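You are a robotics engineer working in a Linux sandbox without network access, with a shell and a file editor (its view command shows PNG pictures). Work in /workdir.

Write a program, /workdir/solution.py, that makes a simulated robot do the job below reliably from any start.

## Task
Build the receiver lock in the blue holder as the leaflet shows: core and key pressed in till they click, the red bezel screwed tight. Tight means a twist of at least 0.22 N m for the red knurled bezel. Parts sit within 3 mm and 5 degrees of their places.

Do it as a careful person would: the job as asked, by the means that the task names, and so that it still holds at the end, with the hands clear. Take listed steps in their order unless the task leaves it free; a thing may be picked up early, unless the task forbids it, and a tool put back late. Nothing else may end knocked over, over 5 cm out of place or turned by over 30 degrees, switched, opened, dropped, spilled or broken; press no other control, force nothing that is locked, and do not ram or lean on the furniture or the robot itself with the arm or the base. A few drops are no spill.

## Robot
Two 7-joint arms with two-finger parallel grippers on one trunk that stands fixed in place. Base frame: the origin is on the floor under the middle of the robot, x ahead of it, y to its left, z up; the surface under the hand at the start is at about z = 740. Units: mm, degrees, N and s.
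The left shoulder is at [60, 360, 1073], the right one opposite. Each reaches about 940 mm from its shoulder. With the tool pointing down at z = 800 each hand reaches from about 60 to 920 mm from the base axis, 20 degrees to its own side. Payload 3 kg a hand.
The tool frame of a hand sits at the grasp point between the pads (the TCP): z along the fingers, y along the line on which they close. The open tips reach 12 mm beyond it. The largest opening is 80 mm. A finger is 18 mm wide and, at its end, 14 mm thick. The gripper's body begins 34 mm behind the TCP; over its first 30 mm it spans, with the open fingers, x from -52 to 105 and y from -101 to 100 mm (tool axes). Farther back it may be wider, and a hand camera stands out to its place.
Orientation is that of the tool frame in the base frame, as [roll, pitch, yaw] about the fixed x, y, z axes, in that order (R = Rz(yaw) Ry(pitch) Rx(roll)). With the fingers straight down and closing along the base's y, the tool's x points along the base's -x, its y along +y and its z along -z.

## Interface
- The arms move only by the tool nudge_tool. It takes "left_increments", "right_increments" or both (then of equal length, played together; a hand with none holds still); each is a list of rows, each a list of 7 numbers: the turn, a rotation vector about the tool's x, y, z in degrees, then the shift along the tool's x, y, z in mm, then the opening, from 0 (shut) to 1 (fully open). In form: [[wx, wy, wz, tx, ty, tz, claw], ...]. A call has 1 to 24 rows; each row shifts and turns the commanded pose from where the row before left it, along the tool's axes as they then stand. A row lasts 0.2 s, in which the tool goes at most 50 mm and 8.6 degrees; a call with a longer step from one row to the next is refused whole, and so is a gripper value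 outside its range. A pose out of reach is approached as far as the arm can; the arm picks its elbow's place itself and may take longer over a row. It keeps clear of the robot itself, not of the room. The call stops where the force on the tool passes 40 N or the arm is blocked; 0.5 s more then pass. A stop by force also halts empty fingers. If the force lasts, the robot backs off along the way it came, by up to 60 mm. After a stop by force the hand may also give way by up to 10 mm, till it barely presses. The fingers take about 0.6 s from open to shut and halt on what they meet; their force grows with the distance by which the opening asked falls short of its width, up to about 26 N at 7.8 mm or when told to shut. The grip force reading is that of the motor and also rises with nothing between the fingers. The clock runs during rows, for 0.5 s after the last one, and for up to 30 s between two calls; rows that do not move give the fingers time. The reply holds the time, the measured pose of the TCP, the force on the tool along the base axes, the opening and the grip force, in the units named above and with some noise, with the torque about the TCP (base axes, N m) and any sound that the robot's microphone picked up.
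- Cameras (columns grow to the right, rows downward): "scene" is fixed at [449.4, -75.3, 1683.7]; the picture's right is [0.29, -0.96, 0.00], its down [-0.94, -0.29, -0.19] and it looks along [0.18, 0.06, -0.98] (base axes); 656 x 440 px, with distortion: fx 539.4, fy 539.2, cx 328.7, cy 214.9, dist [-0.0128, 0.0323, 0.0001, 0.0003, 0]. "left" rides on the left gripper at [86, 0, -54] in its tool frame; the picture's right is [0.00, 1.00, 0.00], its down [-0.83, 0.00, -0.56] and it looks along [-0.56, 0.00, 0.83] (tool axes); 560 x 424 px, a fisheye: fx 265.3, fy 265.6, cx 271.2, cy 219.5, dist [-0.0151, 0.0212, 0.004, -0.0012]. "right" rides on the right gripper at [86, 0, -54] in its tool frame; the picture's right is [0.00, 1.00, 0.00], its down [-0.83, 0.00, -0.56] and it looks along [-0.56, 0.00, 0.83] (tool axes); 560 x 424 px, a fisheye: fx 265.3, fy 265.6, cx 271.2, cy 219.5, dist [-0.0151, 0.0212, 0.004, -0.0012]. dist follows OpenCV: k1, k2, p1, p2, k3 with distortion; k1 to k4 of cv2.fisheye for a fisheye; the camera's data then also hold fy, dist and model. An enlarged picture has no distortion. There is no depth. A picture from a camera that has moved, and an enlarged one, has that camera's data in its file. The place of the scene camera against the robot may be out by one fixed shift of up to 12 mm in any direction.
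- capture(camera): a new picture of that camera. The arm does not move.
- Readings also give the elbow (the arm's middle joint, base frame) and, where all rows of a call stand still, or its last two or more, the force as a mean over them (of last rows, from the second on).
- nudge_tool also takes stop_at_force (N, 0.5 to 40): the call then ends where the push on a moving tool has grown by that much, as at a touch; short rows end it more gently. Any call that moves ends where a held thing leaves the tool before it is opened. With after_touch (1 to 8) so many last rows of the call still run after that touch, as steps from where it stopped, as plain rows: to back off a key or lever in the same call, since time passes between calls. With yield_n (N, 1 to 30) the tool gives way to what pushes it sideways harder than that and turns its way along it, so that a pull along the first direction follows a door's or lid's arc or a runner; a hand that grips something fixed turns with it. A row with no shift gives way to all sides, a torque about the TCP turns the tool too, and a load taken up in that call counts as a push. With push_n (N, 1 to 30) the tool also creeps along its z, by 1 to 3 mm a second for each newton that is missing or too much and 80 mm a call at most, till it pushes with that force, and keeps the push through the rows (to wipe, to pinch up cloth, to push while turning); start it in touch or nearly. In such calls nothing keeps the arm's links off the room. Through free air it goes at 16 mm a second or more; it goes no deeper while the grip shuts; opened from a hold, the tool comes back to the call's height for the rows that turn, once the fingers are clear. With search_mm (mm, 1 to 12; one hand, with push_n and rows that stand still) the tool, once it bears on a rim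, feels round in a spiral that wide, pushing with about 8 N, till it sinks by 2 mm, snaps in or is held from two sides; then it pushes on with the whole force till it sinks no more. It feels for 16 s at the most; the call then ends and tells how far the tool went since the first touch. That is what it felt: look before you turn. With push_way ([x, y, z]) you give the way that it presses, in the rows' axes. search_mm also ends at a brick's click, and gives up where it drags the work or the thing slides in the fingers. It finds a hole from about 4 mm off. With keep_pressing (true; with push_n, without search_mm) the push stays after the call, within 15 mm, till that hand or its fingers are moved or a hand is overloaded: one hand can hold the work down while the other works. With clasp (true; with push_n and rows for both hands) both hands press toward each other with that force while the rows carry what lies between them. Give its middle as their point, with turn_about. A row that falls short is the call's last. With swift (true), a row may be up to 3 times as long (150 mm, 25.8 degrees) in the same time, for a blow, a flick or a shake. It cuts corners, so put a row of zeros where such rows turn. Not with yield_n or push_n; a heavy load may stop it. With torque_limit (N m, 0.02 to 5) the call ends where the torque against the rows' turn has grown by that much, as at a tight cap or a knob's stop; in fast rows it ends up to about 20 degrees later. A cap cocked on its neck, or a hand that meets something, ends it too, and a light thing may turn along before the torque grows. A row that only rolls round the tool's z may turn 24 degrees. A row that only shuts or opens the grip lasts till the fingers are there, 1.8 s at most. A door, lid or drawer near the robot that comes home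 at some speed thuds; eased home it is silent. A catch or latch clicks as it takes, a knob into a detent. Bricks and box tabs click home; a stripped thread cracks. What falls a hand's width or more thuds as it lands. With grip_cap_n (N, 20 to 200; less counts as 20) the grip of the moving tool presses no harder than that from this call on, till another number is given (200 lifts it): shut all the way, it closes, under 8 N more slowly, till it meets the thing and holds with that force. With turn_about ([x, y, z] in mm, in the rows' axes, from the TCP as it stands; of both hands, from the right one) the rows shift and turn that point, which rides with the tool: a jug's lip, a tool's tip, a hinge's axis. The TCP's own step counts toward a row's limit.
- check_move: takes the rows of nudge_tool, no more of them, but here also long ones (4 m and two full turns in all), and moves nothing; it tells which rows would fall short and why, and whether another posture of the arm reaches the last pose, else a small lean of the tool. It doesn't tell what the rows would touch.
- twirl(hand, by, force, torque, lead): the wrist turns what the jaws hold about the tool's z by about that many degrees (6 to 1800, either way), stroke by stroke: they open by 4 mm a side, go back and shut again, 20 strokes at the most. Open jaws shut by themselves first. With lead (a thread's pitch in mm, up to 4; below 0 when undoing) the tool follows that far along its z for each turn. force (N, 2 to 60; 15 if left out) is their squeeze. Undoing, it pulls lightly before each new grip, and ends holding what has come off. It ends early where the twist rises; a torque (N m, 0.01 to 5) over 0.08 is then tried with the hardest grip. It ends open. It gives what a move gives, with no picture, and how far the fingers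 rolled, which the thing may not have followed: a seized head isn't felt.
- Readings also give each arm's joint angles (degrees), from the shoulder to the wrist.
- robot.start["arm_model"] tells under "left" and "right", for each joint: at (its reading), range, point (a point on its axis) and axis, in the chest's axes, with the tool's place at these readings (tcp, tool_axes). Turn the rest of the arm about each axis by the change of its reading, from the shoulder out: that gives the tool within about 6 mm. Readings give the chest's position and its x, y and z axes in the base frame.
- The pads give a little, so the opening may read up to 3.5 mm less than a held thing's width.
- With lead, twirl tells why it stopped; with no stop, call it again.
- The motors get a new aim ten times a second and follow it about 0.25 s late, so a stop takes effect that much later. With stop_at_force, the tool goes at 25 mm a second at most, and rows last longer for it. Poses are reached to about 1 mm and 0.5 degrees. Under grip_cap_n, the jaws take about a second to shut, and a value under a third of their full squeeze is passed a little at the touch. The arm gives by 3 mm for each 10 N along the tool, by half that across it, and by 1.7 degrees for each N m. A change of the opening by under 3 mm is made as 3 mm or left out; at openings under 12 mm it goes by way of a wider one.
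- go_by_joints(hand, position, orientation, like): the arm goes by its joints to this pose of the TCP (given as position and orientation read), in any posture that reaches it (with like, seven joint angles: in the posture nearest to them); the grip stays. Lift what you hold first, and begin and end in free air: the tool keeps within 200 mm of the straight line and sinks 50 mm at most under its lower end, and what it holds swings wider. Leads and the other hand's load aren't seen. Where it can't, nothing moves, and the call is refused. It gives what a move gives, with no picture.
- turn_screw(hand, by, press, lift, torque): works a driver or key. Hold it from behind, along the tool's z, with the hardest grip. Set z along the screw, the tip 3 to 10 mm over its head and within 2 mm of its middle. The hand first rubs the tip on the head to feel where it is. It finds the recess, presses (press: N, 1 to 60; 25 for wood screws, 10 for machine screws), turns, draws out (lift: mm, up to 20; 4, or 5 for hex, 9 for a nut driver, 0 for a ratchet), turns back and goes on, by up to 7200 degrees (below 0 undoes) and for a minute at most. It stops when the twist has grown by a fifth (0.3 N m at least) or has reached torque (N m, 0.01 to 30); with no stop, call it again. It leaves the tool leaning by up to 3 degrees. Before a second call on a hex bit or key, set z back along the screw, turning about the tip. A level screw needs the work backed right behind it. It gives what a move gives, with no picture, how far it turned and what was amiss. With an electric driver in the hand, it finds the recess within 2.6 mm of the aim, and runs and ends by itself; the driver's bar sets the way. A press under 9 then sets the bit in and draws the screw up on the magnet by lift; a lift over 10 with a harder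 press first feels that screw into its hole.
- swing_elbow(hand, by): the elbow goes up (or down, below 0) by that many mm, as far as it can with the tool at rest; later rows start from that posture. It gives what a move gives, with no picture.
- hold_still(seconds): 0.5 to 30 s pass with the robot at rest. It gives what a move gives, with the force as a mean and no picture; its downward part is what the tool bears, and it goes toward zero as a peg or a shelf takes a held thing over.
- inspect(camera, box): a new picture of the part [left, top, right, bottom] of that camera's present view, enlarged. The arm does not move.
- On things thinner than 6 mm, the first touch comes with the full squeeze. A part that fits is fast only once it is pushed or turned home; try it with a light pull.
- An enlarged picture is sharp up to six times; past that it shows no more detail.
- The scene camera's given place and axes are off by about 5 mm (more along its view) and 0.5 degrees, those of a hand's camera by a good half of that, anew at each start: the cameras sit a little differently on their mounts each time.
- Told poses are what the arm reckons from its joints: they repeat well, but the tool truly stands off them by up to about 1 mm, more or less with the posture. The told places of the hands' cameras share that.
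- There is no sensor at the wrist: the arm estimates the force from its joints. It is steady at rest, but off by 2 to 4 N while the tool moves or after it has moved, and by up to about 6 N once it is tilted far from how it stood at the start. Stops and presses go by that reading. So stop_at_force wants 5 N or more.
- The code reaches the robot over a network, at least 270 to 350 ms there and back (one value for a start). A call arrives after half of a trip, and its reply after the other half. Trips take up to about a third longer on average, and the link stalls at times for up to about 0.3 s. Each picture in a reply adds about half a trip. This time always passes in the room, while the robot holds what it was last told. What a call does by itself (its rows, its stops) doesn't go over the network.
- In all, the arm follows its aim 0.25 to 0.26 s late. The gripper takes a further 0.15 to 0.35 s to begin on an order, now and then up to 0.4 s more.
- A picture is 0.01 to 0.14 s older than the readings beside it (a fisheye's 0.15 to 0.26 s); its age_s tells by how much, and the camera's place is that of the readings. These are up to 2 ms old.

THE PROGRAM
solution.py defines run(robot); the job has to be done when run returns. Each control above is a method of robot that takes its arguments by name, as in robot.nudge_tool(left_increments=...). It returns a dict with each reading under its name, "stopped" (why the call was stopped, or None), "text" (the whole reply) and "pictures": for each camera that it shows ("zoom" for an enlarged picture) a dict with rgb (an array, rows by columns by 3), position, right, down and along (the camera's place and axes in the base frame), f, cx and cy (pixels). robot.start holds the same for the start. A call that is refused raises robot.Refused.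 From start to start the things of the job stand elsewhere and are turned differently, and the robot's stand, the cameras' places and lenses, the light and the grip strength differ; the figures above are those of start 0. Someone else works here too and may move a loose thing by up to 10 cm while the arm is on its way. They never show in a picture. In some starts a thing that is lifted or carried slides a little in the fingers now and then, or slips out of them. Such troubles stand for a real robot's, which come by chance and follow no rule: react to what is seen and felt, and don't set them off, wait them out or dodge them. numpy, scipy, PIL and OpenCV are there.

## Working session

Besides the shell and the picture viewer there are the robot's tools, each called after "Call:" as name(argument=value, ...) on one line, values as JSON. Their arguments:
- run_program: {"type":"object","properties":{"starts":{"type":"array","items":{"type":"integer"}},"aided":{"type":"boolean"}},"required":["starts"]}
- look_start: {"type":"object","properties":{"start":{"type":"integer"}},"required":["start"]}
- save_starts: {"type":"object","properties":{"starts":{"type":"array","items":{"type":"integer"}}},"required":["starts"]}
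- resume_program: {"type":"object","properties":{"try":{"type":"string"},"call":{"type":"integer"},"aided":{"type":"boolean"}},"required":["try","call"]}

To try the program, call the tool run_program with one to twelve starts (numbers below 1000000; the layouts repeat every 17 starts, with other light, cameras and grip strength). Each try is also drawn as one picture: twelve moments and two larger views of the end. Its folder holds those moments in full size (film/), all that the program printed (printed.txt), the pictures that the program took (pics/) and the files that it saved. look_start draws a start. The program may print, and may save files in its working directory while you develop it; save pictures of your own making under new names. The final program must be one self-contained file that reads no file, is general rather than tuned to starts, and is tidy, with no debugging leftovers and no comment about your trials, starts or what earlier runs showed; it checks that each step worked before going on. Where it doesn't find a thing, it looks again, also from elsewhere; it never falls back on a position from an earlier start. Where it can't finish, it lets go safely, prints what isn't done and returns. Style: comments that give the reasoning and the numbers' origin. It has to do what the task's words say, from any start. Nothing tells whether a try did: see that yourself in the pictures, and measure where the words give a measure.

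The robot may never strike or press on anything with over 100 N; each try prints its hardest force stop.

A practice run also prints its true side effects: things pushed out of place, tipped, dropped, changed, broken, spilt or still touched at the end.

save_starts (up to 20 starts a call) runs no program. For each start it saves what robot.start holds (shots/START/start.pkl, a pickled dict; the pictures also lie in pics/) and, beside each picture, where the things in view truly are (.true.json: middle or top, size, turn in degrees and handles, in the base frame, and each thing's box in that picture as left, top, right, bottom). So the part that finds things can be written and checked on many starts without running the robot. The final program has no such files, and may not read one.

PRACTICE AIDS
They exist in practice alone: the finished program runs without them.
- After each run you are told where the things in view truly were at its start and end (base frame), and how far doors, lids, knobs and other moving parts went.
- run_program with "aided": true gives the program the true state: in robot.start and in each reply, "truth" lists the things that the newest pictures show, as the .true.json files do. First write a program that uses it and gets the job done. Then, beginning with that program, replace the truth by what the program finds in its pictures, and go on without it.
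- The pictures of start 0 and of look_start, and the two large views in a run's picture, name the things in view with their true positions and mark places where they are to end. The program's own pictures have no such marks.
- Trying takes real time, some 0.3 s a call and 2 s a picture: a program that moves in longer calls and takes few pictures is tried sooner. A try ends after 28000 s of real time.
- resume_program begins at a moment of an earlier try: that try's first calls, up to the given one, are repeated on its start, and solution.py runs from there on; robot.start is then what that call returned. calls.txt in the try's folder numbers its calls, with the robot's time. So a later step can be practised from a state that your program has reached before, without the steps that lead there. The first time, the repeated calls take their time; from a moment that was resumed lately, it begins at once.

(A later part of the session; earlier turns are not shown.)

```bash
cd /workdir/dev; cat p1_geometry.py p2_models.py
```

```text
import math
from contextlib import suppress
from functools import cache, cached_property
from itertools import product

import cv2
import numpy as np
from scipy.ndimage import map_coordinates
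from scipy.sparse import csr_matrix
from scipy.spatial.transform import Rotation

# ----------------------------------------------------------------------------
# Poses: 4 x 4 matrices, in mm and degrees
# ----------------------------------------------------------------------------

X, Y, Z = np.eye(3)


def unit(v):
    v = np.asarray(v, float)
    return v / (np.linalg.norm(v, axis=-1, keepdims=True) + 1e-12)


def shift(x=0.0, y=0.0, z=0.0):
    pose = np.eye(4)
    pose[:3, 3] = x, y, z
    return pose


def turn(axis, degrees):
    pose = np.eye(4)
    pose[:3, :3] = cv2.Rodrigues(np.radians(degrees) * np.asarray(axis, float))[0]
    return pose


def frame(x, y, z, origin=(0, 0, 0)):
    pose = np.eye(4)
    pose[:3] = np.stack([x, y, z, origin], axis=1)
    return pose


def inverse(pose):
    back = np.eye(4)
    back[:3, :3] = pose[:3, :3].T
    back[:3, 3] = -pose[:3, :3].T @ pose[:3, 3]
    return back


def apply(pose, points):
    return np.asarray(points, float) @ pose[:3, :3].T + pose[:3, 3]


def turn_of(pose):
    """The pose's rotation vector, in degrees."""
    return Rotation.from_matrix(pose[:3, :3]).as_rotvec(degrees=True)


def distance_between(a, b):
    """How far two poses are apart, in mm; a degree counts as one."""
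    step = inverse(a) @ b
    return max(np.linalg.norm(step[:3, 3]), np.linalg.norm(turn_of(step)))


def angle_between(a, b):
    return math.degrees(math.acos(np.clip(unit(a) @ unit(b), -1, 1)))


def heading(v):
    return math.degrees(math.atan2(v[1], v[0]))


def wrap(degrees, period=360.0):
    return (degrees + period / 2) % period - period / 2


def about(point, motion):
    """The motion, made about a point instead of the origin."""
    return shift(*point) @ motion @ shift(*-np.asarray(point, float))


def twist(step):
    """The motion for six numbers: a rotation vector in radians and a shift."""
    return shift(*step[3:]) @ turn(step[:3], math.degrees(1))


# ----------------------------------------------------------------------------
# Shapes: they give edges to match in pictures and distances to keep clear of
# ----------------------------------------------------------------------------

CONVEX, CONCAVE, SMOOTH, ALWAYS = range(4)


def rectangle(x0, x1, y0, y1, radius=0.0):
    if not radius:
        return [(x0, y0), (x1, y0), (x1, y1), (x0, y1)]
    centres = rectangle(x0 + radius, x1 - radius, y0 + radius, y1 - radius)
    return [(x + radius * math.cos(a), y + radius * math.sin(a))
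            for k, (x, y) in enumerate(centres)
            for a in np.radians(180 + 90 * k + np.linspace(0, 90, 5))]


def stations(length, spacing):
    """Fractions of a length, about one spacing apart and clear of its ends."""
    count = max(1, round(length / spacing))
    return (np.arange(count) + 0.5) / count


class Solid:
    """An anticlockwise outline, drawn out over a span of z or, with no span, turned about z.

    A cut is taken away from the other solids of its shape. A blunt solid has no edges to go by.
    """

    def __init__(self, outline, span=None, pose=np.eye(4), cut=False, blunt=False):
        self.outline, self.span = np.array(outline, float), span
        self.pose, self.cut, self.blunt = pose, cut, blunt
        self.sides = np.roll(self.outline, -1, axis=0) - self.outline
        self.normals = unit(self.sides[:, ::-1] * [1, -1])
        (x0, y0), (x1, y1) = self.outline.min(axis=0), self.outline.max(axis=0)
        limits = ((x0, x1), (y0, y1), span) if span else ((-x1, x1), (-x1, x1), (y0, y1))
        corners = apply(pose, np.stack(np.meshgrid(*limits), axis=-1).reshape(-1, 3))
        self.low, self.high = corners.min(axis=0), corners.max(axis=0)

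    @cached_property
    def table(self):
        """Signed distance to the outline on a grid that reaches 15 mm beyond it."""
        low, high = self.outline.min(axis=0) - 15, self.outline.max(axis=0) + 15
        cell = max(0.2, (high - low).max() / 250)
        grid = np.stack(np.meshgrid(*[np.arange(a, b, cell) for a, b in zip(low, high)],
                                    indexing="ij"), axis=-1)
        nearest, inside = np.full(grid.shape[:2], 1e9), np.zeros(grid.shape[:2], bool)
        for start, side in zip(self.outline, self.sides):
            offset = grid - start
            if side[1]:
                part = offset[..., 1] / side[1]
                within = (offset[..., 1] >= 0) != (offset[..., 1] >= side[1])
                inside ^= within & (offset[..., 0] < part * side[0])
            if self.span or start[0] or side[0]:  # the axis of a turned solid is no surface
                foot = np.clip(offset @ side / (side @ side), 0, 1)[..., None] * side
                nearest = np.minimum(nearest, np.linalg.norm(offset - foot, axis=-1))
        return low, cell, np.where(inside, -nearest, nearest)

    def distance(self, points):
        local = apply(inverse(self.pose), points).T
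        flat = local[:2] if self.span else np.stack([np.hypot(local[0], local[1]), local[2]])
        low, cell, table = self.table
        index = (flat - low[:, None]) / cell
        held = np.clip(index, 0, np.array(table.shape)[:, None] - 1)
        distance = map_coordinates(table, held, order=1) + cell * np.hypot(*(index - held))
        if not self.span:
            return distance
        ends = np.maximum(self.span[0] - local[2], local[2] - self.span[1])
        return np.where((distance > 0) & (ends > 0), np.hypot(distance, ends),
                        np.maximum(distance, ends))

    def edges(self, spacing):
        """Rows of point, direction, the normals of the two faces that meet there, and kind."""
        rows = []
        for k, (corner, side) in enumerate(zip(self.outline, self.sides)):
            before, after = self.normals[k - 1], self.normals[k]
            kind = CONVEX if before @ side < 0 else CONCAVE
            if self.span:
                z0, z1 = self.span
                kind = SMOOTH if before @ after > 0.9 else kind
                for s in stations(z1 - z0, spacing):
                    rows.append([*corner, z0 + s * (z1 - z0), *Z, *before, 0, *after, 0, kind])
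                for s in stations(np.linalg.norm(side), spacing):
                    for z, face in ((z0, -Z), (z1, Z)):
                        rows.append([*(corner + s * side), z, *unit(side), 0, *after, 0, *face,
                                     CONVEX])
            elif corner[0] > 0:
                for a in 2 * np.pi * stations(2 * np.pi * corner[0], spacing):
                    c, s = math.cos(a), math.sin(a)
                    rows.append([v for r, z in (corner,) for v in (r * c, r * s, z)] + [-s, c, 0]
                                + [v for r, z in (before, after) for v in (r * c, r * s, z)]
                                + [kind])
        rows = np.array(rows)
        rows[:, :12] = (rows[:, :12].reshape(-1, 3) @ self.pose[:3, :3].T).reshape(-1, 12)
        rows[:, :3] += self.pose[:3, 3]
        if self.cut:
            rows[:, 12] = ALWAYS
        return rows

    def meridian(self, spacing):
        """Rows of point, direction and normal along the outline."""
        return np.array([[*(corner + s * side), *unit(side), *normal]
                         for corner, side, normal in zip(self.outline, self.sides, self.normals)
                         for s in stations(np.linalg.norm(side), spacing)])

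    def skin(self, spacing):
        """Points spread over the surface, corners included."""
        rim = np.vstack([self.outline, self.meridian(spacing)[:, :2]])
        if self.span:
            levels = np.linspace(*self.span, 2 + int((self.span[1] - self.span[0]) / spacing))
            grid = np.stack(np.meshgrid(*[a + (b - a) * stations(b - a, spacing) for a, b in
                                          zip(rim.min(axis=0), rim.max(axis=0))]), axis=-1)
            points = [(*p, z) for p in rim for z in levels]
            points += [(*p, z) for p in grid.reshape(-1, 2) for z in self.span]
        else:
            points = [(r * math.cos(a), r * math.sin(a), z) for r, z in rim
                      for a in 2 * np.pi * stations(2 * np.pi * r, spacing)]
        points = apply(self.pose, points)
        return points[np.abs(self.distance(points)) < 0.05 * spacing + 0.1]


def block(x0, x1, y0, y1, z0, z1, radius=0.0, **more):
    return Solid(rectangle(x0, x1, y0, y1, radius), (z0, z1), **more)


class Shape:
    """Solids less cuts.

    The spacing is that of the edge points and sets the detail. The period is the turn about z
    after which the shape looks the same; it is 0 for a round one.
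    """

    def __init__(self, solids, spacing=0.8, period=360):
        self.solids, self.spacing, self.period = solids, spacing, period
        self.low = np.min([s.low for s in solids if not s.cut], axis=0)
        self.high = np.max([s.high for s in solids if not s.cut], axis=0)
        self.middle = (self.low + self.high) / 2
        self.radius = np.linalg.norm(self.high - self.low) / 2

    def distance(self, points):
        distance = np.min([s.distance(points) for s in self.solids if not s.cut], axis=0)
        for solid in self.solids:
            if solid.cut:
                distance = np.maximum(distance, -solid.distance(points))
        return distance

    def on_surface(self, points):
        return np.abs(self.distance(points)) < 0.3

    @cached_property
    def skin(self):
        points = np.vstack([s.skin(2.5 * self.spacing) for s in self.solids if not s.cut])
        return points[self.on_surface(points)]

    @cached_property
    def creases(self):
        rows = np.vstack([s.edges(self.spacing) for s in self.solids if not s.blunt])
        for solid in self.solids:
            if solid.cut:
                rows = rows[(rows[:, 12] == ALWAYS) | (solid.distance(rows[:, :3]) > -0.07)]
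        points = rows[:, :3]
        # Where two solids join flush, or a cut runs out into the air, nothing is to be seen:
        # there the distance is the same on both sides of the line, across it and in depth.
        across = [rows[:, 6:9], rows[:, 9:12]]
        bend = sum(self.distance(points + 0.7 * n) + self.distance(points - 0.7 * n)
                   - 2 * self.distance(points) for n in across)
        sharp = (np.abs(bend) > 0.08) | (rows[:, 12] == SMOOTH)
        return rows[self.on_surface(points) & sharp]

    @cached_property
    def flanks(self):
        """The outer faces of the turned solids, whose contours depend on the viewpoint."""
        rows = [s.meridian(self.spacing) for s in self.solids if not s.span and not s.cut]
        rows = np.vstack(rows) if rows else np.zeros((0, 6))
        return rows[rows[:, 4] > 0.1]

    @cached_property
    def voxels(self):
        """What is solid, shrunk so far that a grazing line of sight passes."""
        cell = 0.4 * self.spacing
        solid = np.zeros(np.ceil((self.high - self.low) / cell).astype(int) + 1, bool)
        for part in sorted(self.solids, key=lambda s: s.cut):
            first = np.maximum((part.low - self.low) / cell - 1, 0).astype(int)
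            last = np.minimum((part.high - self.low) / cell + 2, solid.shape).astype(int)
            for x in range(first[0], last[0], 16):  # in slabs, to save memory
                box = np.s_[x:min(x + 16, last[0]), first[1]:last[1], first[2]:last[2]]
                depth = -part.distance(np.mgrid[box].reshape(3, -1).T * cell + self.low)
                depth = depth.reshape(solid[box].shape)
                if part.cut:
                    solid[box] &= depth < -0.8 * cell
                else:
                    solid[box] |= depth > 0.8 * cell
        return cell, solid

    def hides(self, points, eye):
        """Whether this shape lies between each point and the eye."""
        rays = unit(eye - points) + 1e-9
        a, b = (self.low - points) / rays, (self.high - points) / rays
        enter = np.maximum(np.minimum(a, b).max(axis=1), 0)
        leave = np.minimum(np.maximum(a, b).min(axis=1), np.linalg.norm(eye - points, axis=1))
        covered, crossing = np.zeros(len(points), bool), enter < leave
        if crossing.any():
            cell, solid = self.voxels
            enter, leave = enter[crossing, None], leave[crossing, None]
            count = min(60, 2 + int((leave - enter).max() / self.spacing))
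            along = enter + (leave - enter) * stations(count, 1) ** 1.3
            samples = points[crossing, None] + along[..., None] * rays[crossing, None]
            index = np.rint((samples - self.low) / cell).astype(int)
            covered[crossing] = solid[index[..., 0], index[..., 1], index[..., 2]].any(axis=1)
        return covered

    def edges_from(self, eye):
        """Points and directions of the edges and contours that show from there."""
        rows = self.creases
        sight = eye - rows[:, :3]
        facing = sum((sight * rows[:, k:k + 3]).sum(axis=1) > 0 for k in (6, 9))
        shown = np.choose(rows[:, 12].astype(int), [facing > 0, facing == 2, facing == 1, True])
        found = [rows[shown, :6]]
        r, z, dr, dz, nr, nz = self.flanks.T
        cosine = (r - nz * (eye[2] - z) / nr) / max(math.hypot(eye[0], eye[1]), 1e-6)
        for side in (-1, 1):
            a = math.atan2(eye[1], eye[0]) + side * np.arccos(np.clip(cosine, -1, 1))
            c, s = np.cos(a), np.sin(a)
            found.append(np.stack([r * c, r * s, z, dr * c, dr * s, dz], 1)[np.abs(cosine) < 1])
        found = np.vstack(found)
        found = found[~self.hides(found[:, :3], eye)]
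        return found[:, :3], found[:, 3:]


class Lines:
    """Straight edges that always show; they stand in for a shape in a fit."""

    def __init__(self, ends, spacing):
        self.spacing = spacing
        self.rows = np.array([[*(a + s * (b - a)), *unit(b - a)] for a, b in np.array(ends, float)
                              for s in stations(np.linalg.norm(b - a), spacing)])
        self.middle = self.rows[:, :3].mean(axis=0)

    def edges_from(self, _eye):
        return self.rows[:, :3], self.rows[:, 3:]


class Group:
    """(shape, pose) pairs that move as one; they stand in for a shape in a fit."""

    def __init__(self, members):
        self.members, self.spacing = members, members[0][0].spacing
        self.middle = np.mean([apply(pose, shape.middle) for shape, pose in members], axis=0)

    def edges_from(self, eye):
        found = []
        for shape, pose in self.members:
            points, directions = shape.edges_from(apply(inverse(pose), eye))
            points, directions = apply(pose, points), directions @ pose[:3, :3].T
            shown = ~hidden([m for m in self.members if m[0] is not shape], points, eye)
            found.append(np.hstack([points, directions])[shown])
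        found = np.vstack(found)
        return found[:, :3], found[:, 3:]


def hidden(things, points, eye):
    """Whether any of the (shape, pose) pairs lies between each point and the eye."""
    covered = np.zeros(len(points), bool)
    for shape, pose in things:
        back = inverse(pose)
        covered[~covered] = shape.hides(apply(back, points[~covered]), apply(back, eye))
    return covered


def clearance(poses, points, things, limit=20.0):
    """For each pose, how near the points carried by it come to the (shape, pose) pairs."""
    poses = np.reshape(poses, (-1, 4, 4))
    nearest = np.full(len(poses), limit)
    middle = points.mean(axis=0)
    radius = np.linalg.norm(points - middle, axis=1).max()
    for shape, pose in things:
        relative = inverse(pose) @ poses
        centres = relative[:, :3, :3] @ middle + relative[:, :3, 3]
        outside = centres - np.clip(centres, shape.low, shape.high)
        near = np.flatnonzero(np.linalg.norm(outside, axis=1) < radius + limit)
        local = points @ relative[near, :3, :3].transpose(0, 2, 1) + relative[near, None, :3, 3]
        close = ((local > shape.low - limit) & (local < shape.high + limit)).all(axis=2)
        if close.any():
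            np.minimum.at(nearest, near[np.nonzero(close)[0]], shape.distance(local[close]))
    return nearest
# ----------------------------------------------------------------------------
# The things, in mm, as measured in enlarged pictures taken from several sides.
# A part's z is its axis, pointing up as it is built in; its x lies along the holder.
# ----------------------------------------------------------------------------

TABLE_Z = 740.0
TABLE = (Shape([block(0, 1500, -1000, 1000, -200, 0)]), shift(z=TABLE_Z))
ALONG_X = frame(Y, Z, X)  # for outlines in y and z
ALONG_Y = frame(X, Z, -Y)  # for outlines in x and z


def both_sides(half):
    """An outline from its right half, which runs upward."""
    return half + [(-x, y) for x, y in reversed(half) if x]


def v_rest(x, y, half):
    return Solid(both_sides(half), (x - 3.05, x + 3.05), shift(y=y) @ ALONG_X)


POCKET_X = -57.5
HOLDER = Shape([
    block(-102.5, 102.5, -45, 45, 0, 15, blunt=True), block(-81.55, -33.45, -21.05, 21.05, 15, 19.8),
    Solid([(POCKET_X + x, y) for x, y in [
        (24.05, 10.25), (24.05, 21.05), (-24.05, 21.05), (-24.05, -21.05), (24.05, -21.05),
        (24.05, -10.25), (18.7, -10.25), (18.7, -15.7), (-18.7, -15.7), (-18.7, 15.7),
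        (18.7, 15.7), (18.7, 10.25)]], (19.8, 30)),
    *[v_rest(x, 0, [(15.1, 15), (15.1, 31.8), (12.1, 31.8), (0, 19.5)]) for x in (1.55, 45.55)],
    block(48.65, 98.7, -7.1, 7.1, 15, 18.5)], spacing=1.5)

PLATE = Shape([block(-102, 102, -44.5, 44.5, 0, 14.5)], spacing=3)  # its rounded edges, from afar
LABEL = Shape([block(-48, 58, -42, -25, 12, 16)], spacing=1.5)  # its lettering

BOARD = Shape([
    block(-120, 120, -110, 110, 0, 9),
    block(59, 91, -77, -53, 9, 23), block(71, 79, -66.5, -63.5, 9, 23.1, cut=True, blunt=True),
    block(74, 102, -4, 24, 9, 21), block(-34, -6, -4, 24, 9, 16),
    Solid([(0, 9), (6.8, 9), (6.8, 21.1), (0, 21.1)], pose=shift(88, 10), cut=True),
    Solid([(0, 9), (3.8, 9), (3.8, 16.1), (0, 16.1)], pose=shift(-20, 10), cut=True),
    *[v_rest(x, 78, [(16, 9), (16, 24), (10, 24), (0, 13.7)]) for x in (-22, 30)]], spacing=2.5)

LEAFLET = Shape([Solid([(-96.5, 0), (96.5, 0), (38, 265)], (-210, 210), ALONG_X)], spacing=6)

SHELL = Shape([
    block(-18, 18, -15, 15, 0, 24, radius=4),
    Solid([(10.1, 24), (14.96, 24), (14.96, 49), (13.96, 50), (12.9, 50), (12.9, 59.3), (12.2, 60),
           (10.9, 60), (10.1, 59.2)]),
    Solid([(0, -18), (6, -18), (6, 18), (0, 18)], pose=shift(z=11) @ ALONG_X, cut=True),
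    Solid([(0, 20), (10.1, 20), (10.1, 25), (0, 25)], cut=True, blunt=True),
    block(-2.46, 2.46, 9.8, 12.9, 55.8, 60.1, cut=True),
    block(-2.46, 2.46, -12.9, -9.8, 55.8, 60.1, cut=True)], period=180)

PIN = Shape([Solid([
    (0, 0), (3.6, 0), (5, 2), (5, 7.5), (3.2, 7.5), (3.2, 16.6), (5, 16.6), (5, 30.4), (7.2, 30.4),
    (8, 31.2), (8, 119.9), (11.9, 119.9), (11.9, 128.3), (10.2, 130), (0, 130)])], 1.0, period=0)

PLUNGER = Shape([Solid([
    (0, 0), (2.2, 0), (3.2, 1), (3.2, 5.3), (8.88, 5.3), (9.87, 6.3), (9.87, 18.7), (9.27, 19.3),
    (0, 19.3)])], period=0)

BARREL = Shape([
    Solid([(6.53, 0), (8.88, 0), (9.9, 1), (9.9, 26), (7.35, 26), (6.53, 25.2)]),
    block(-1.85, 1.85, 9.6, 12.35, 22, 26), block(-1.85, 1.85, -12.35, -9.6, 22, 26),
    block(6.2, 9.9, -2, 2, 22.5, 26.1, cut=True), block(-9.9, -6.2, -2, 2, 22.5, 26.1, cut=True)],
    period=180)

CORE = Shape([
    Solid([(0, 0), (4.85, 0), (6.2, 1.36), (6.2, 4), (5.7, 4), (5.7, 5.1), (6.2, 5.1), (6.2, 22),
           (9.5, 22), (9.5, 23.75), (7.62, 23.75), (7.62, 26), (7.42, 26), (7.42, 31.3), (6.85, 32),
           (0, 32)]),
    block(6, 9.35, -1.4, 1.4, 19, 22), block(-9.35, -6, -1.4, 1.4, 19, 22),
    block(-4.05, 4.05, -1.35, 1.35, 8, 32.05, cut=True)], period=180)

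BOOT = Shape([Solid([
    (15.2, 1), (16.2, 0), (17.3, 0), (17.9, 0.6), (17.9, 25.4), (17.3, 26), (16.2, 26),
    (15.2, 25)])], period=0)

BOOT_GRIP = 33.5  # the pads touch the boot at a reading of 35; this holds it with about 2 N

BEZEL = Shape([Solid([
    (13.3, 0), (17.5, 0), (18.03, 0.5), (18.03, 13.6), (16.63, 15), (8.55, 15), (8.55, 12.5),
    (13.3, 12.5)])], period=0)

KEY = Shape([
    Solid(both_sides([(6.8, 28.2), (11.8, 33.2), (11.8, 48.8), (7.5, 53)]), (-2.87, 2.87), ALONG_Y),
    Solid(both_sides([(1, 0), (3.07, 3), (3.07, 24.2), (6.55, 24.2), (6.55, 28.2)]), (-1, 1),
          ALONG_Y)], period=180)

# The gripper, in the tool frame; one finger, with its pad's face at y = 0.
TIP_Z = 12.2
FINGER = Shape([
    Solid(both_sides([(8.6, -6.3), (8.6, 7.5), (7.2, 10.8), (4, TIP_Z)]), (-14.3, 0), ALONG_Y),
    Solid([(8.2, -6.3), (17.5, -22), (11, -23), (11, -34), (26, -34), (26, -22), (16, -6.3)],
          (-9.5, 9.5), ALONG_X)], spacing=1.2)
PALM = Shape([block(-20, 20, -101, 101, -108, -33)], spacing=5)  # hides the top of the hand's view
HAND = Shape([
    *PALM.solids, block(-52, -28, -17, 17, -80, -44),
    block(78, 111, -16, 16, -84, -46), block(19, 95, -8, 8, -98, -66),
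    block(-30, 30, -90, 90, -160, -108), Solid([(0, -300), (46, -300), (46, -108), (0, -108)])],
    spacing=5)
MOUNT = shift(86, 0, -54) @ turn(Y, -34.22) @ turn(Z, 90)  # the hand's camera, as it is told
DOWN = frame(-X, Y, -Z)  # fingers down, camera toward the robot


def finger_poses(tool, opening):
    return [tool @ side @ shift(y=opening / 2) for side in (np.eye(4), turn(Z, 180))]


def hand_outline(tool, opening):
    return [(HAND, tool)] + [(FINGER, pose) for pose in finger_poses(tool, opening)]


def pad_lines(opening):
    """The borders of the black pads and of the white fingertips, as the hand's camera sees them."""
    ends = np.array([
        [(-7.6, 8.16, -6.3), (7.6, 8.16, -6.3)], [(8.6, 9.39, -5.3), (8.6, 9.39, 7)],
        [(8.6, 14.29, -5.3), (8.6, 14.29, 7)], [(-8.6, 0.5, -6.3), (-8.6, 7.6, -6.3)],
        [(8.6, 0.5, -6.3), (8.6, 9, -6.3)], [(8.6, 1, 8.95), (8.6, 13.3, 8.95)]])
    ends[..., 1] += opening / 2
    return Lines([*ends, *(ends * [1, -1, 1])], spacing=0.5)


class Part:
    """How a part is handled.

    zones: where pads may press, as (from z, to z, width, roll); at roll 0 they close along y,
        and None stands for any roll.
    hold: the grip for building it in, as (height on the axis, the tool's z there, leans).
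    seat: its place when built in, in the frame of the shell.
    heights: how far above that place it may first touch the rest (mouth), is past all that it
        could be stuck on (guided), and is let down to unless the fingers forbid it (lowest).
    stances: the leans of its axis at which it rests on the table.
    tint: its colour against the table's, as logarithms: brightness, red to green, green to blue.
    """

    def __init__(self, name, shape, zones, hold, seat, heights, stances, tint):
        self.name, self.shape, self.zones, self.hold = name, shape, zones, hold
        self.mouth, self.guided, self.lowest = heights
        self.seat, self.stances, self.tint = seat, stances, tint


LEANS = (0, -10, 10, -20, 20, -30, 30)
PIN_STROKE = 33  # the pin is laid on the rests with its tip 2.6 mm short of the shell
BEZEL_TORQUE = 0.3  # N m; 0.22 is asked for
SHELL_SEAT = shift(POCKET_X, 0, 19.8)  # in the frame of the holder
PARTS = [  # in the order of the leaflet
    Part("shell", SHELL,
         [(25, 49, 30, None), (1, 23, 30, 0), (1, 23, 36, 90), (51, 59, 25.8, None)],
         (42, 3, LEANS), shift(), (10.2, 5, 2), (0, 90, 180), (0, 0, 0)),
    Part("pin", PIN, [(45, 110, 16, None)], (66, 3, (90, -90, 75, -75, 105, -105)),
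         shift(18 - 30.4, 0, 11) @ ALONG_X, (8, 4, 2), (87.5,), (-0.2, 0.05, 0.05)),
    Part("plunger", PLUNGER, [(6.3, 18.7, 19.7, None)], (15.5, 9, (0,)),
         shift(z=14.7), (45.3, 37.5, 2), (0, 90, 180), (-0.5, 0, 0)),
    Part("barrel", BARREL, [(1, 26, 19.8, None)], (22.2, 9, (0,)),
         shift(z=34), (26, 16, 2), (0, 90, 180), (-0.55, 0.2, 0.55)),
    Part("core", CORE, [(24, 31.4, 15, None), (1.4, 21, 12.4, None)], (27.8, 9, (0,)),
         shift(z=38), (22, 8, 4), (0, 81, 180), (-0.4, 0.05, 0.1)),
    Part("boot", BOOT, [(1, 25, 35.8, None)], (15, 9, (0,)),
         shift(z=24), (46, 30, 14), (0, 90, 180), (-1.5, 0.05, 0.05)),
    Part("bezel", BEZEL, [(0.5, 13.6, 36, None)], (6.5, 9, (0,)),
         shift(z=49.5), (20.5, 8, 5), (0, 180), (-0.3, 0.62, 0.15)),
    Part("key", KEY, [(29, 52, 5.8, 0), (33, 49, 23.6, 90)], (44, 3, LEANS),
         shift(z=45.8), (24.2, 14, 4), (90,), (-0.3, 0.42, 0.55))]
BOARD_PLACES = {"pin": [shift(-72, 78, 25) @ ALONG_X],  # on the board's rests and in its stand
                "key": [shift(75, -65, 9) @ turn(X, lean) for lean in (-7, -3.5, 0, 3.5, 7)]}
```

```bash
cd /workdir/dev; cat p3_vision.py p4_search.py
```

```text
# ----------------------------------------------------------------------------
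# Pictures, and fitting a shape's edges to them
# ----------------------------------------------------------------------------


def camera_pose(picture):
    axes = frame(picture["right"], picture["down"], picture["along"], picture["position"])
    axes[:3, :3] = Rotation.from_matrix(axes[:3, :3]).as_matrix()
    return axes


def pixels(lens, local):
    """Where points, given in the camera's axes, appear in its picture."""
    x, y, z = np.moveaxis(np.asarray(local, float), -1, 0)
    if lens.get("model") == "fisheye":
        r = np.hypot(x, y) + 1e-9
        angle = np.arctan2(r, z)
        scale = angle * np.polyval([*lens["dist"][::-1], 1], angle ** 2) / r
    else:
        scale = 1 / np.maximum(z, 1e-3)
    return np.stack([lens["cx"] + lens["f"] * x * scale,
                     lens["cy"] + lens.get("fy", lens["f"]) * y * scale], axis=-1)


def sample(image, places, outside=0):
    places = np.clip(places, -1e4, 1e4).astype(np.float32)
    return cv2.remap(image, places[..., 0], places[..., 1], cv2.INTER_LINEAR,
                     borderValue=(outside,) * 3)


def gradient_tensor(image, blur, valid=...):
    """Products of the colour gradient (xx, xy, yy), in units of what counts as an edge."""
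    smooth = cv2.GaussianBlur(image.astype(np.float32), (0, 0), blur)
    gx, gy = (cv2.Sobel(smooth, cv2.CV_32F, k, 1 - k, scale=0.125) for k in (1, 0))
    tensor = np.stack([(a * b).mean(axis=2) for a, b in ((gx, gx), (gx, gy), (gy, gy))], axis=2)
    grain = math.sqrt(np.median((tensor[..., 0] + tensor[..., 2])[valid]))
    # A step of 4 % of the brightness counts, so that dark things get their due.
    level = 1.5 * grain + 0.04 * (smooth.mean(axis=2, keepdims=True) + 15) / (2.5 * blur)
    return tensor / level ** 2


def edge_strength(tensor, normals):
    """0 to 1 for an edge across the normal; edges over 30 degrees askew count nothing."""
    nx, ny = normals[..., 0], normals[..., 1]
    across = tensor[..., 0] * nx * nx + 2 * tensor[..., 1] * nx * ny + tensor[..., 2] * ny * ny
    return np.maximum(4 * across - 3 * (tensor[..., 0] + tensor[..., 2]), 0)


class View:
    """A picture, the pose of its camera, and the (shape, pose) pairs that may hide things."""

    def __init__(self, picture, pose, screens=()):
        self.lens, self.rgb, self.pose, self.screens = picture, picture["rgb"], pose, list(screens)
        self.tensors = {}

    @property
    def eye(self):
        return self.pose[:3, 3]

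    def project(self, points):
        return pixels(self.lens, apply(inverse(self.pose), points))

    def shows(self, points, screens=()):
        height, width = self.rgb.shape[:2]
        u, v = self.project(points).T
        shown = (u > 3) & (v > 3) & (u < width - 4) & (v < height - 4)
        shown[shown] = ~hidden([*self.screens, *screens], points[shown], self.eye)
        return shown

    def edges_of(self, shape, pose, screens=()):
        """The shape's edge points and directions, in its own frame, that this picture shows."""
        points, directions = shape.edges_from(apply(inverse(pose), self.eye))
        shown = self.shows(apply(pose, points), screens)
        return points[shown], directions[shown]

    def match(self, points, directions, reach):
        """For each edge point: the way across it, how far off (mm) an edge lies, how clearly."""
        sight = points - self.eye
        ways = np.cross(directions, unit(sight))
        seen_length = np.linalg.norm(ways, axis=1)
        ways = unit(ways)
        places = self.project(points)
        tangents = unit(self.project(points + directions) - places)
        normals = tangents[:, ::-1] * [1, -1]
        gain = ((self.project(points + ways) - places) * normals).sum(axis=1)  # pixels a mm
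        stride = 2 ** max(0, math.ceil(math.log2(reach * np.median(np.abs(gain)) / 9)))
        if stride not in self.tensors:
            self.tensors[stride] = gradient_tensor(self.rgb, 0.4 + 0.7 * stride)
        offsets = stride * np.arange(-12.0, 13.0)
        tensor = sample(self.tensors[stride], places[:, None] + offsets[:, None] * normals[:, None])
        power = np.sqrt(edge_strength(tensor, normals[:, None]))
        left, middle, right = power[:, :-2], power[:, 1:-1], power[:, 2:]
        peaks = (middle > left) & (middle >= right)
        fraction = 0.5 * (right - left) / np.where(peaks, 2 * middle - left - right, 1e9)
        gaps = (offsets[1:-1] + stride * fraction) / np.where(gain, gain, 1e-9)[:, None]
        merit = peaks * middle ** 2 / (middle ** 2 + 1) * np.exp(-(gaps / reach) ** 2)
        best = np.arange(len(points)), merit.argmax(axis=1)
        return ways, gaps[best], merit[best], seen_length


class Fit:
    """A pose with its evidence: the share of the edges found, and their length in mm."""

    def __init__(self, pose, share=0.0, length=0.0, weight=None, slips=(0 * Z,)):
        self.pose, self.share, self.length = pose, share, length
        self.weight, self.slips = weight, slips

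    @property
    def score(self):
        # Clutter alone matches about a third of any edges; only what is above that counts.
        return (self.share - 0.35) * self.length if self.length else -np.inf


def fit_shape(shape, pose, views, reach=2.0, finest=0.25, trust=(20.0, 10.0), axes=np.eye(3),
              slip=0.4, screens=()):
    """Move the pose till the shape's edges lie on the pictures' edges.

    The search narrows from reach to finest (mm). trust says how far the given pose may be
    out, in degrees and mm, each as one number or as one for each of the axes. Every view may
    slip by about so many mm, since the arm's true place is off by that, differently each time.
    """
    first, count = pose, len(views)
    spread = np.concatenate([np.radians(np.broadcast_to(trust[0], 3)),
                             np.broadcast_to(trust[1], 3)])
    to_axes = np.kron(np.eye(2), axes.T) / spread[:, None]
    slips = np.zeros((count, 3))
    rounds = max(1, math.ceil(math.log(reach / finest) / math.log(1.5)) + 1)
    for k, width in enumerate([*np.geomspace(reach, finest, rounds), finest, finest]):
        if k % 3 == 0:
            shown = [view.edges_of(shape, pose, screens) for view in views]
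        middle = apply(pose, shape.middle)
        blocks, gaps, merits, lengths = [], [], [], []
        for n, (view, (points, directions)) in enumerate(zip(views, shown)):
            if len(points) < 5:
                continue
            points = apply(pose, points)
            ways, gap, merit, length = view.match(points + slips[n], directions @ pose[:3, :3].T,
                                                  width)
            rows = np.zeros((len(points), 6 + 3 * count))
            rows[:, :3], rows[:, 3:6] = np.cross(points - middle, ways), ways
            rows[:, 6 + 3 * n:9 + 3 * n] = ways
            blocks.append(rows), gaps.append(gap), merits.append(merit), lengths.append(length)
        if not blocks:
            return Fit(first)
        rows, gaps = np.vstack(blocks), np.concatenate(gaps)
        merits, lengths = np.concatenate(merits), np.concatenate(lengths)
        drift = np.concatenate([np.radians(turn_of(pose @ inverse(first))),
                                middle - apply(first, shape.middle)])
        prior = np.eye(6 + 3 * count) / slip ** 2
        prior[:6, :6] = to_axes.T @ to_axes
        pull = -prior @ np.concatenate([drift, slips.ravel()])
        step = np.zeros(len(prior))
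        for _ in range(3):
            misfit = (gaps - rows @ step) / (0.5 * width)
            weights = merits * lengths / (1 + misfit ** 2) / width ** 2
            weight = rows.T @ (rows * weights[:, None])
            step = np.linalg.solve(weight + prior, rows.T @ (weights * gaps) + pull)
        pose = about(middle, twist(step[:6])) @ pose
        slips += step[6:].reshape(count, 3)
    return Fit(pose, merits @ lengths / lengths.sum(), shape.spacing * lengths.sum(),
               weight[:6, :6], slips)


@cache
def template(shape, tilt, roll):
    """Edge points, their headings and the length that each stands for, on the search's grid.

    The shape is rolled about its z, tilted about x and seen down the z axis from 250 mm.
    Edges that lie side by side within a cell of the grid count once.
    """
    attitude = turn(X, tilt) @ turn(Z, roll) @ shift(*-shape.middle)
    points, directions = shape.edges_from(apply(inverse(attitude), 250 * Z))
    points, ahead = (apply(attitude, p) for p in (points, points + directions))
    points, ahead = (p[:, :2] / (1 - p[:, 2:] / 250) for p in (points, ahead))
    ways = ahead - points
    lengths, ways, size = shape.spacing * np.linalg.norm(ways, axis=1), unit(ways), shape.radius / 16
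    near = np.exp(-0.5 * ((points[:, None] - points) ** 2).sum(axis=2) / size ** 2)
    crowding = (near * (ways @ ways.T) ** 4) @ lengths / (2.5 * size)
    lengths = np.cumsum(lengths / np.maximum(crowding, 1))
    kept = np.searchsorted(lengths, lengths[-1] * stations(120, 1))
    return points[kept], np.arctan2(ways[kept, 1], ways[kept, 0]), lengths[-1] / 120


def guess_poses(shape, view, centre, spread, count=6, tilts=(0, 180)):
    """Rough poses, best first, for a shape whose middle shows within the spread of the centre.

    All attitudes whose axis leans by so many degrees (tilts) are tried, in steps of 10 to 15
    degrees, on a grid that is as coarse as these steps.
    """
    back = unit(view.eye - centre)
    side = unit(np.cross(back, [0.1, 1, 0.05]))
    plane = frame(side, np.cross(back, side), back, centre)
    cell = shape.radius / 16
    reach = math.ceil(spread / cell)
    half = reach + 19
    steps = (np.arange(3 * (2 * half + 1)) - 3 * half - 1) * cell / 3
    grid = np.stack([*np.meshgrid(steps, steps), np.zeros((len(steps),) * 2)], axis=-1)
    places = view.project(apply(plane, grid))
    coarseness = np.linalg.norm(places[0, 0] - places[-1, -1]) / len(steps)
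    rgb = cv2.GaussianBlur(view.rgb, (0, 0), 0.3 * coarseness)
    tensor = gradient_tensor(cv2.remap(rgb, places.astype(np.float32), None, cv2.INTER_LINEAR,
                                       borderMode=cv2.BORDER_REPLICATE), 0.8)
    maps, busy = [], cv2.medianBlur(tensor[..., 0] + tensor[..., 2], 5)
    for a in np.arange(12) * np.pi / 12:
        power = edge_strength(tensor, np.array([-math.sin(a), math.cos(a)])).astype(np.float32)
        # Shading on round metal is broad; only what stands out from its surroundings is an edge.
        power = cv2.dilate(power / (power + 1 + busy), np.ones((3, 3)))
        maps.append(cv2.GaussianBlur(power, (0, 0), 1.5)[1::3, 1::3])
    # One row for each heading and place of an edge point, one column for each shift of the shape.
    width = 2 * reach + 1
    table = np.lib.stride_tricks.sliding_window_view(np.array(maps), (width, width), axis=(1, 2))
    table = table.reshape(-1, width ** 2) - np.float32(0.25)
    spins = np.radians(np.arange(0, 360, 10))
    turns = np.array([plane @ turn(Z, math.degrees(spin)) for spin in spins])
    found = []
    for tilt in range(0, 181, 15):
        for roll in range(0, shape.period if 0 < tilt < 180 else 1, 15) or [0]:
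            attitudes = turns @ turn(X, tilt) @ turn(Z, roll)
            lean = np.degrees(np.arccos(np.clip(attitudes[:, 2, 2], -1, 1)))
            kept = np.flatnonzero((lean > tilts[0] - 10) & (lean < tilts[1] + 10))
            if not len(kept):
                continue
            points, headings, length = template(shape, tilt, roll)
            spots = (points @ [1, 1j]) * np.exp(1j * spins[kept, None]) / cell
            columns, rows = (np.clip(np.rint(v) + 19, 0, 38) for v in (spots.real, spots.imag))
            ways = np.rint((headings + spins[kept, None]) * 12 / np.pi) % 12
            index = ((ways * 39 + rows) * 39 + columns).astype(int).ravel()
            scores = csr_matrix((np.full(len(index), length, np.float32), index,
                                 len(points) * np.arange(len(kept) + 1)),
                                (len(kept), len(table))) @ table
            found += [(row.max(), row.argmax(), attitudes[k]) for k, row in zip(kept, scores)]
    poses = []
    for _, place, attitude in sorted(found, key=lambda entry: -entry[0])[:400]:
        row, column = np.array(divmod(place, width)) - reach
        pose = shift(*(cell * (column * plane[:3, 0] + row * plane[:3, 1]))) @ attitude \
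            @ shift(*-shape.middle)
        if all(difference(shape, pose, other) > 0.35 * shape.radius for other in poses):
            poses.append(pose)
            if len(poses) == count:
                break
    return poses


def difference(shape, a, b):
    """About how far the shape's surface moves between two poses, its symmetry apart."""
    step = inverse(a) @ b
    lean = angle_between(step[:3, 2], Z)
    roll = wrap(math.degrees(math.atan2(step[1, 0] - step[0, 1], step[0, 0] + step[1, 1])),
                shape.period) if shape.period else 0
    return np.linalg.norm(apply(step, shape.middle) - shape.middle) \
        + 0.7 * shape.radius * math.radians(math.hypot(lean, roll))


def around(pose, axes, step):
    """The pose and its eight neighbours in the plane of the first two axes, as starts for fits."""
    return [shift(*(axes[:3, :2] @ offset)) @ pose for offset in product((0, -step, step), repeat=2)]


def best_fit(shape, poses, views, reach=3.0, **options):
    """The best of the fits that start from these poses."""
    return max((fit_shape(shape, pose, views, reach, **options) for pose in poses),
               key=lambda fit: fit.score)


def best_roll(shape, pose, views, **options):
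    """The lugs of barrel and core are too small to draw a fit round from afar."""
    rolls = range(0, 180, 15) if shape in (BARREL, CORE) else [0]
    return best_fit(shape, [pose @ turn(Z, roll) for roll in rolls], views, 1.2, **options)
# ----------------------------------------------------------------------------
# Finding things on the table
# ----------------------------------------------------------------------------


def table_grid(cell, height):
    """Points over all of the table that the arms reach; rows go along y, columns along x."""
    x, y = np.meshgrid(np.arange(330, 1040, cell), np.arange(-440, 600, cell))
    return np.stack([x, y, np.full(x.shape, TABLE_Z + height)], axis=-1)


def peaks(image, apart, least):
    """The places (row, column) of the image's local maxima, highest first."""
    top = (image == cv2.dilate(image, np.ones((2 * apart + 1,) * 2))) & (image > least)
    return np.argwhere(top)[np.argsort(-image[top])]


def find_rectangles(view, screens, spans, height, yaws):
    """Poses, best first, at which the sides of a level rectangle lie on edges in the picture."""
    cell = 3.0
    grid = table_grid(cell, height)
    shown = view.shows(grid.reshape(-1, 3), screens).reshape(grid.shape[:2]).astype(np.uint8)
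    plan = sample(cv2.GaussianBlur(view.rgb, (0, 0), 0.7), view.project(grid))
    tensor = gradient_tensor(plan, 1.0, shown > 0) * cv2.erode(shown, np.ones((7, 7)))[..., None]
    corners, scores = np.array(rectangle(*spans.ravel())) / cell, []
    half = math.ceil(np.linalg.norm(corners, axis=1).max())
    for yaw in yaws:
        ends, score = corners @ turn(Z, yaw)[:2, :2].T + half, 0
        for k in (0, 1):
            power = edge_strength(tensor, turn(Z, yaw)[:2, 1 - k])
            sides = np.zeros((2 * half + 1,) * 2, np.float32)
            for a, b in (ends[[k, k + 1]], ends[[k + 2, (k + 3) % 4]]):
                along = np.rint(a + stations(300, 1)[:, None] * (b - a)).astype(int)
                np.add.at(sides, (along[:, 1], along[:, 0]), math.dist(a, b))
            score += cv2.filter2D((power / (power + 1)).astype(np.float32), -1, sides,
                                  borderType=cv2.BORDER_CONSTANT)
        scores.append(score)
    best = np.argmax(scores, axis=0)
    return [shift(*grid[row, column, :2], TABLE_Z) @ turn(Z, yaws[best[row, column]])
            for row, column in peaks(np.max(scores, axis=0), 4, 0)[:3]]


def find_fixture(shape, views, screens=(), load=()):
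    """The best fit of the holder with its load, the board or the leaflet to pictures from above."""
    spans = np.array([shape.low, shape.high]).T[:2]
    height, yaws, turns = 12, range(0, 180, 3), (0, 180)
    if shape is LEAFLET:  # it faces the robot, and only its foot lies on the table
        height, yaws, turns = 0, range(-136, -43, 2), (0,)
        spans[1, 1] = spans[1, 0] + 1.5
    fine = Group([(shape, np.eye(4)), *load])
    coarse = Group([*fine.members, (PLATE, np.eye(4))]) if shape is HOLDER else fine
    wide = [view for view in views if view.lens.get("model") == "fisheye"]
    level = dict(trust=((0.1, 0.1, 5), (15, 15, 0.5)), slip=1.5, screens=screens)
    fits = [fit_shape(coarse, pose @ turn(Z, angle), wide, reach=14, finest=2.5, **level)
            for view in wide for pose in find_rectangles(view, screens, spans, height, yaws)
            for angle in turns]
    fits.sort(key=lambda fit: -fit.score)
    return max((fit_shape(fine, fit.pose, views, reach=6, finest=0.8, **level) for fit in fits[:4]),
               key=lambda fit: fit.score)


def on_level(eye, points, z):
    """Where the lines of sight through the points meet the level."""
    return eye + (points - eye) * (z - eye[2]) / (points[..., 2:] - eye[2])


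def settle(shape, pose, eye, ground):
    """The pose, moved along the line of sight till the shape rests on the ground."""
    sight = unit(apply(pose, shape.middle) - eye)
    poses = np.array([shift(*(step * sight)) @ pose for step in np.arange(-45, 40, 1.5)])
    return poses[np.argmax(clearance(poses, shape.skin[::7], ground, limit=1) < 0)]


class Finder:
    """Looks for parts among the edges, in enlarged pictures, that no known thing accounts for."""

    CELL = 2.0

    def __init__(self, views, fixtures, mistakes):
        self.views, self.ground, self.mistakes = views, [TABLE, *fixtures], mistakes
        self.grid = table_grid(self.CELL, 16)  # about the height of a part's middle
        holders = [pose for shape, pose in fixtures if shape is HOLDER]
        printed = [(LABEL, pose) for pose in holders] + [f for f in fixtures if f[0] is LEAFLET]
        known = [*fixtures, *((PLATE, pose) for pose in holders)]
        self.plans = [self.stray_edges(view, printed, known) for view in views]

    def cells(self, view, points):
        """Column and row of the grid's cells that lie in line with the points."""
        places = on_level(view.eye, points, self.grid[0, 0, 2]) - self.grid[0, 0]
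        return np.clip(np.rint(places[:, :2] / self.CELL), 0,
                       np.array(self.grid.shape[1::-1]) - 1).astype(np.int32)

    def stray_edges(self, view, printed, known):
        """A plan of the edges' directions, less all print and the edges of known things."""
        tensor = gradient_tensor(view.rgb, 1.5)
        power = tensor[..., :1] + tensor[..., 2:]
        tensor = cv2.GaussianBlur(tensor * np.clip(power / 3 - 0.3, 0, 1) / (power + 1e-6), (0, 0), 2)
        feet = on_level(view.eye, self.grid, TABLE_Z).reshape(-1, 3)
        free = view.shows(feet, printed).reshape(self.grid.shape[:2]).astype(np.uint8)
        for shape, pose in known:
            columns, rows = self.cells(view, apply(pose, view.edges_of(shape, pose)[0])).T
            free[rows, columns] = 0
        return sample(tensor, view.project(self.grid)) * cv2.erode(free, np.ones((4, 4)))[..., None]

    def spots(self):
        """Places where stray edges run in more than one direction, clearest first."""
        bends = []
        for plan in self.plans:
            xx, xy, yy = cv2.split(cv2.GaussianBlur(plan, (0, 0), 9 / self.CELL))
            bends.append(xx + yy - np.hypot(xx - yy, 2 * xy))
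        # A grey plunger on the grey table gives 0.09, the bare table under 0.01.
        return [self.grid[row, column] for row, column in peaks(np.max(bends, axis=0), 6, 0.04)[:25]]

    def gaps(self, view, shape, pose):
        """How far each cell of the grid lies outside the shape's outline in the view."""
        outside = np.ones(self.grid.shape[:2], np.uint8)
        cv2.fillConvexPoly(outside, cv2.convexHull(self.cells(view, apply(pose, shape.skin[::3]))), 0)
        return self.CELL * cv2.distanceTransform(outside, cv2.DIST_L2, 3)

    def strike_out(self, shape, pose):
        for view, plan in zip(self.views, self.plans):
            plan[self.gaps(view, shape, pose) < 4] = 0

    def best_view(self, point):
        """The number of the view that shows the point nearest to its middle."""
        return np.argmin([np.abs(view.project(point) / view.rgb.shape[1::-1] - 0.5).max()
                          + (not view.shows(point[None])[0]) for view in self.views])

    def rate(self, part, pose):
        """A fit from this pose, and its merit: 0.35 to 0.75 for the right thing.

        Its edges are to be there, as stray ones; its colour is to be right; and no edges are to
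        run on beyond its outline, as they do where it was fitted to a piece of something bigger.
        """
        shape, k = part.shape, self.best_view(apply(pose, part.shape.middle))
        view, density = self.views[k], self.plans[k][..., 0] + self.plans[k][..., 2]
        pose = fit_shape(shape, pose, [view], reach=max(4, shape.radius / 8), finest=2, slip=0.01,
                         trust=(10, 4), screens=self.ground[1:]).pose
        fit = fit_shape(shape, pose, [view], finest=0.5, slip=0.01, trust=(10, 2),
                        screens=self.ground[1:])
        skin = apply(fit.pose, shape.skin[::5])
        shown = view.shows(skin, self.ground[1:])
        if shown.mean() < 0.45:
            return -np.inf, fit.pose
        gaps = self.gaps(view, shape, fit.pose)
        red, green, blue = np.log(np.median(sample(view.rgb, view.project(skin[shown])[None])[0], axis=0)
                                  / view.grey + 0.01)
        tint = np.array([(red + green + blue) / 3, min(red - green, 0.7), green - blue])
        off_colour = (((tint - part.tint) / [0.5, 0.15, 0.15]) ** 2).sum()
        mistaken = any(name == part.name and math.dist(place, apply(fit.pose, shape.middle)) < 15
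                       for name, place in self.mistakes)
        merit = (fit.share - 0.15) * math.sqrt(fit.length / shape.radius / 10) - 0.04 * off_colour \
            + 0.5 * density[gaps <= 3].mean() - 0.5 * density[(gaps > 3) & (gaps < 9)].mean()
        return merit - 0.12 * mistaken, fit.pose

    def candidates(self, part, spots):
        """Merits and poses of the part at these spots."""
        shape, found = part.shape, []
        for spot in spots:
            view = self.views[self.best_view(spot)]
            guesses = guess_poses(shape, view, spot, max(20, 0.7 * shape.radius), 3,
                                  (75, 105) if shape is PIN else (0, 180))
            found += [self.rate(part, settle(shape, pose, view.eye, self.ground)) for pose in guesses]
        return found

    def find(self, hints):
        """Poses by name, for as many as show of the parts that the hints map to likely poses."""
        poses, options = {}, {}
        for part, likely in hints.items():
            options[part] = [self.rate(part, pose) for pose in likely]
            merit, pose = max(options[part], key=lambda entry: entry[0], default=(0, None))
            log("hint", part.name, merit)
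            if merit > 0.33:
                poses[part.name] = pose
                self.strike_out(part.shape, pose)
                del options[part]
        spots = self.spots()
        for part in options:
            options[part] = sorted(options[part] + self.candidates(part, spots),
                                   key=lambda entry: -entry[0])

        def lead(part):
            """By how much the best place for the part beats the next."""
            places = [apply(pose, part.shape.middle) for _, pose in options[part]]
            return options[part][0][0] - max([0] + [
                merit for (merit, _), place in zip(options[part], places)
                if math.dist(place, places[0]) > 20])

        # The part that is surest gets its place first; a plunger, say, also fits the core's head.
        while options := {part: found for part, found in options.items() if found and found[0][0] > 0.2}:
            part = max(options, key=lead)
            log("found", part.name, options[part][0][0], lead(part))
            poses[part.name] = pose = options.pop(part)[0][1]
            view = self.views[self.best_view(apply(pose, part.shape.middle))]
            gaps = self.gaps(view, part.shape, pose).T
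            for other, found in options.items():
                found[:] = [(merit, pose) for merit, pose in found if gaps[tuple(
                    self.cells(view, apply(pose, [other.shape.middle]))[0])] > 4]
        return poses
```

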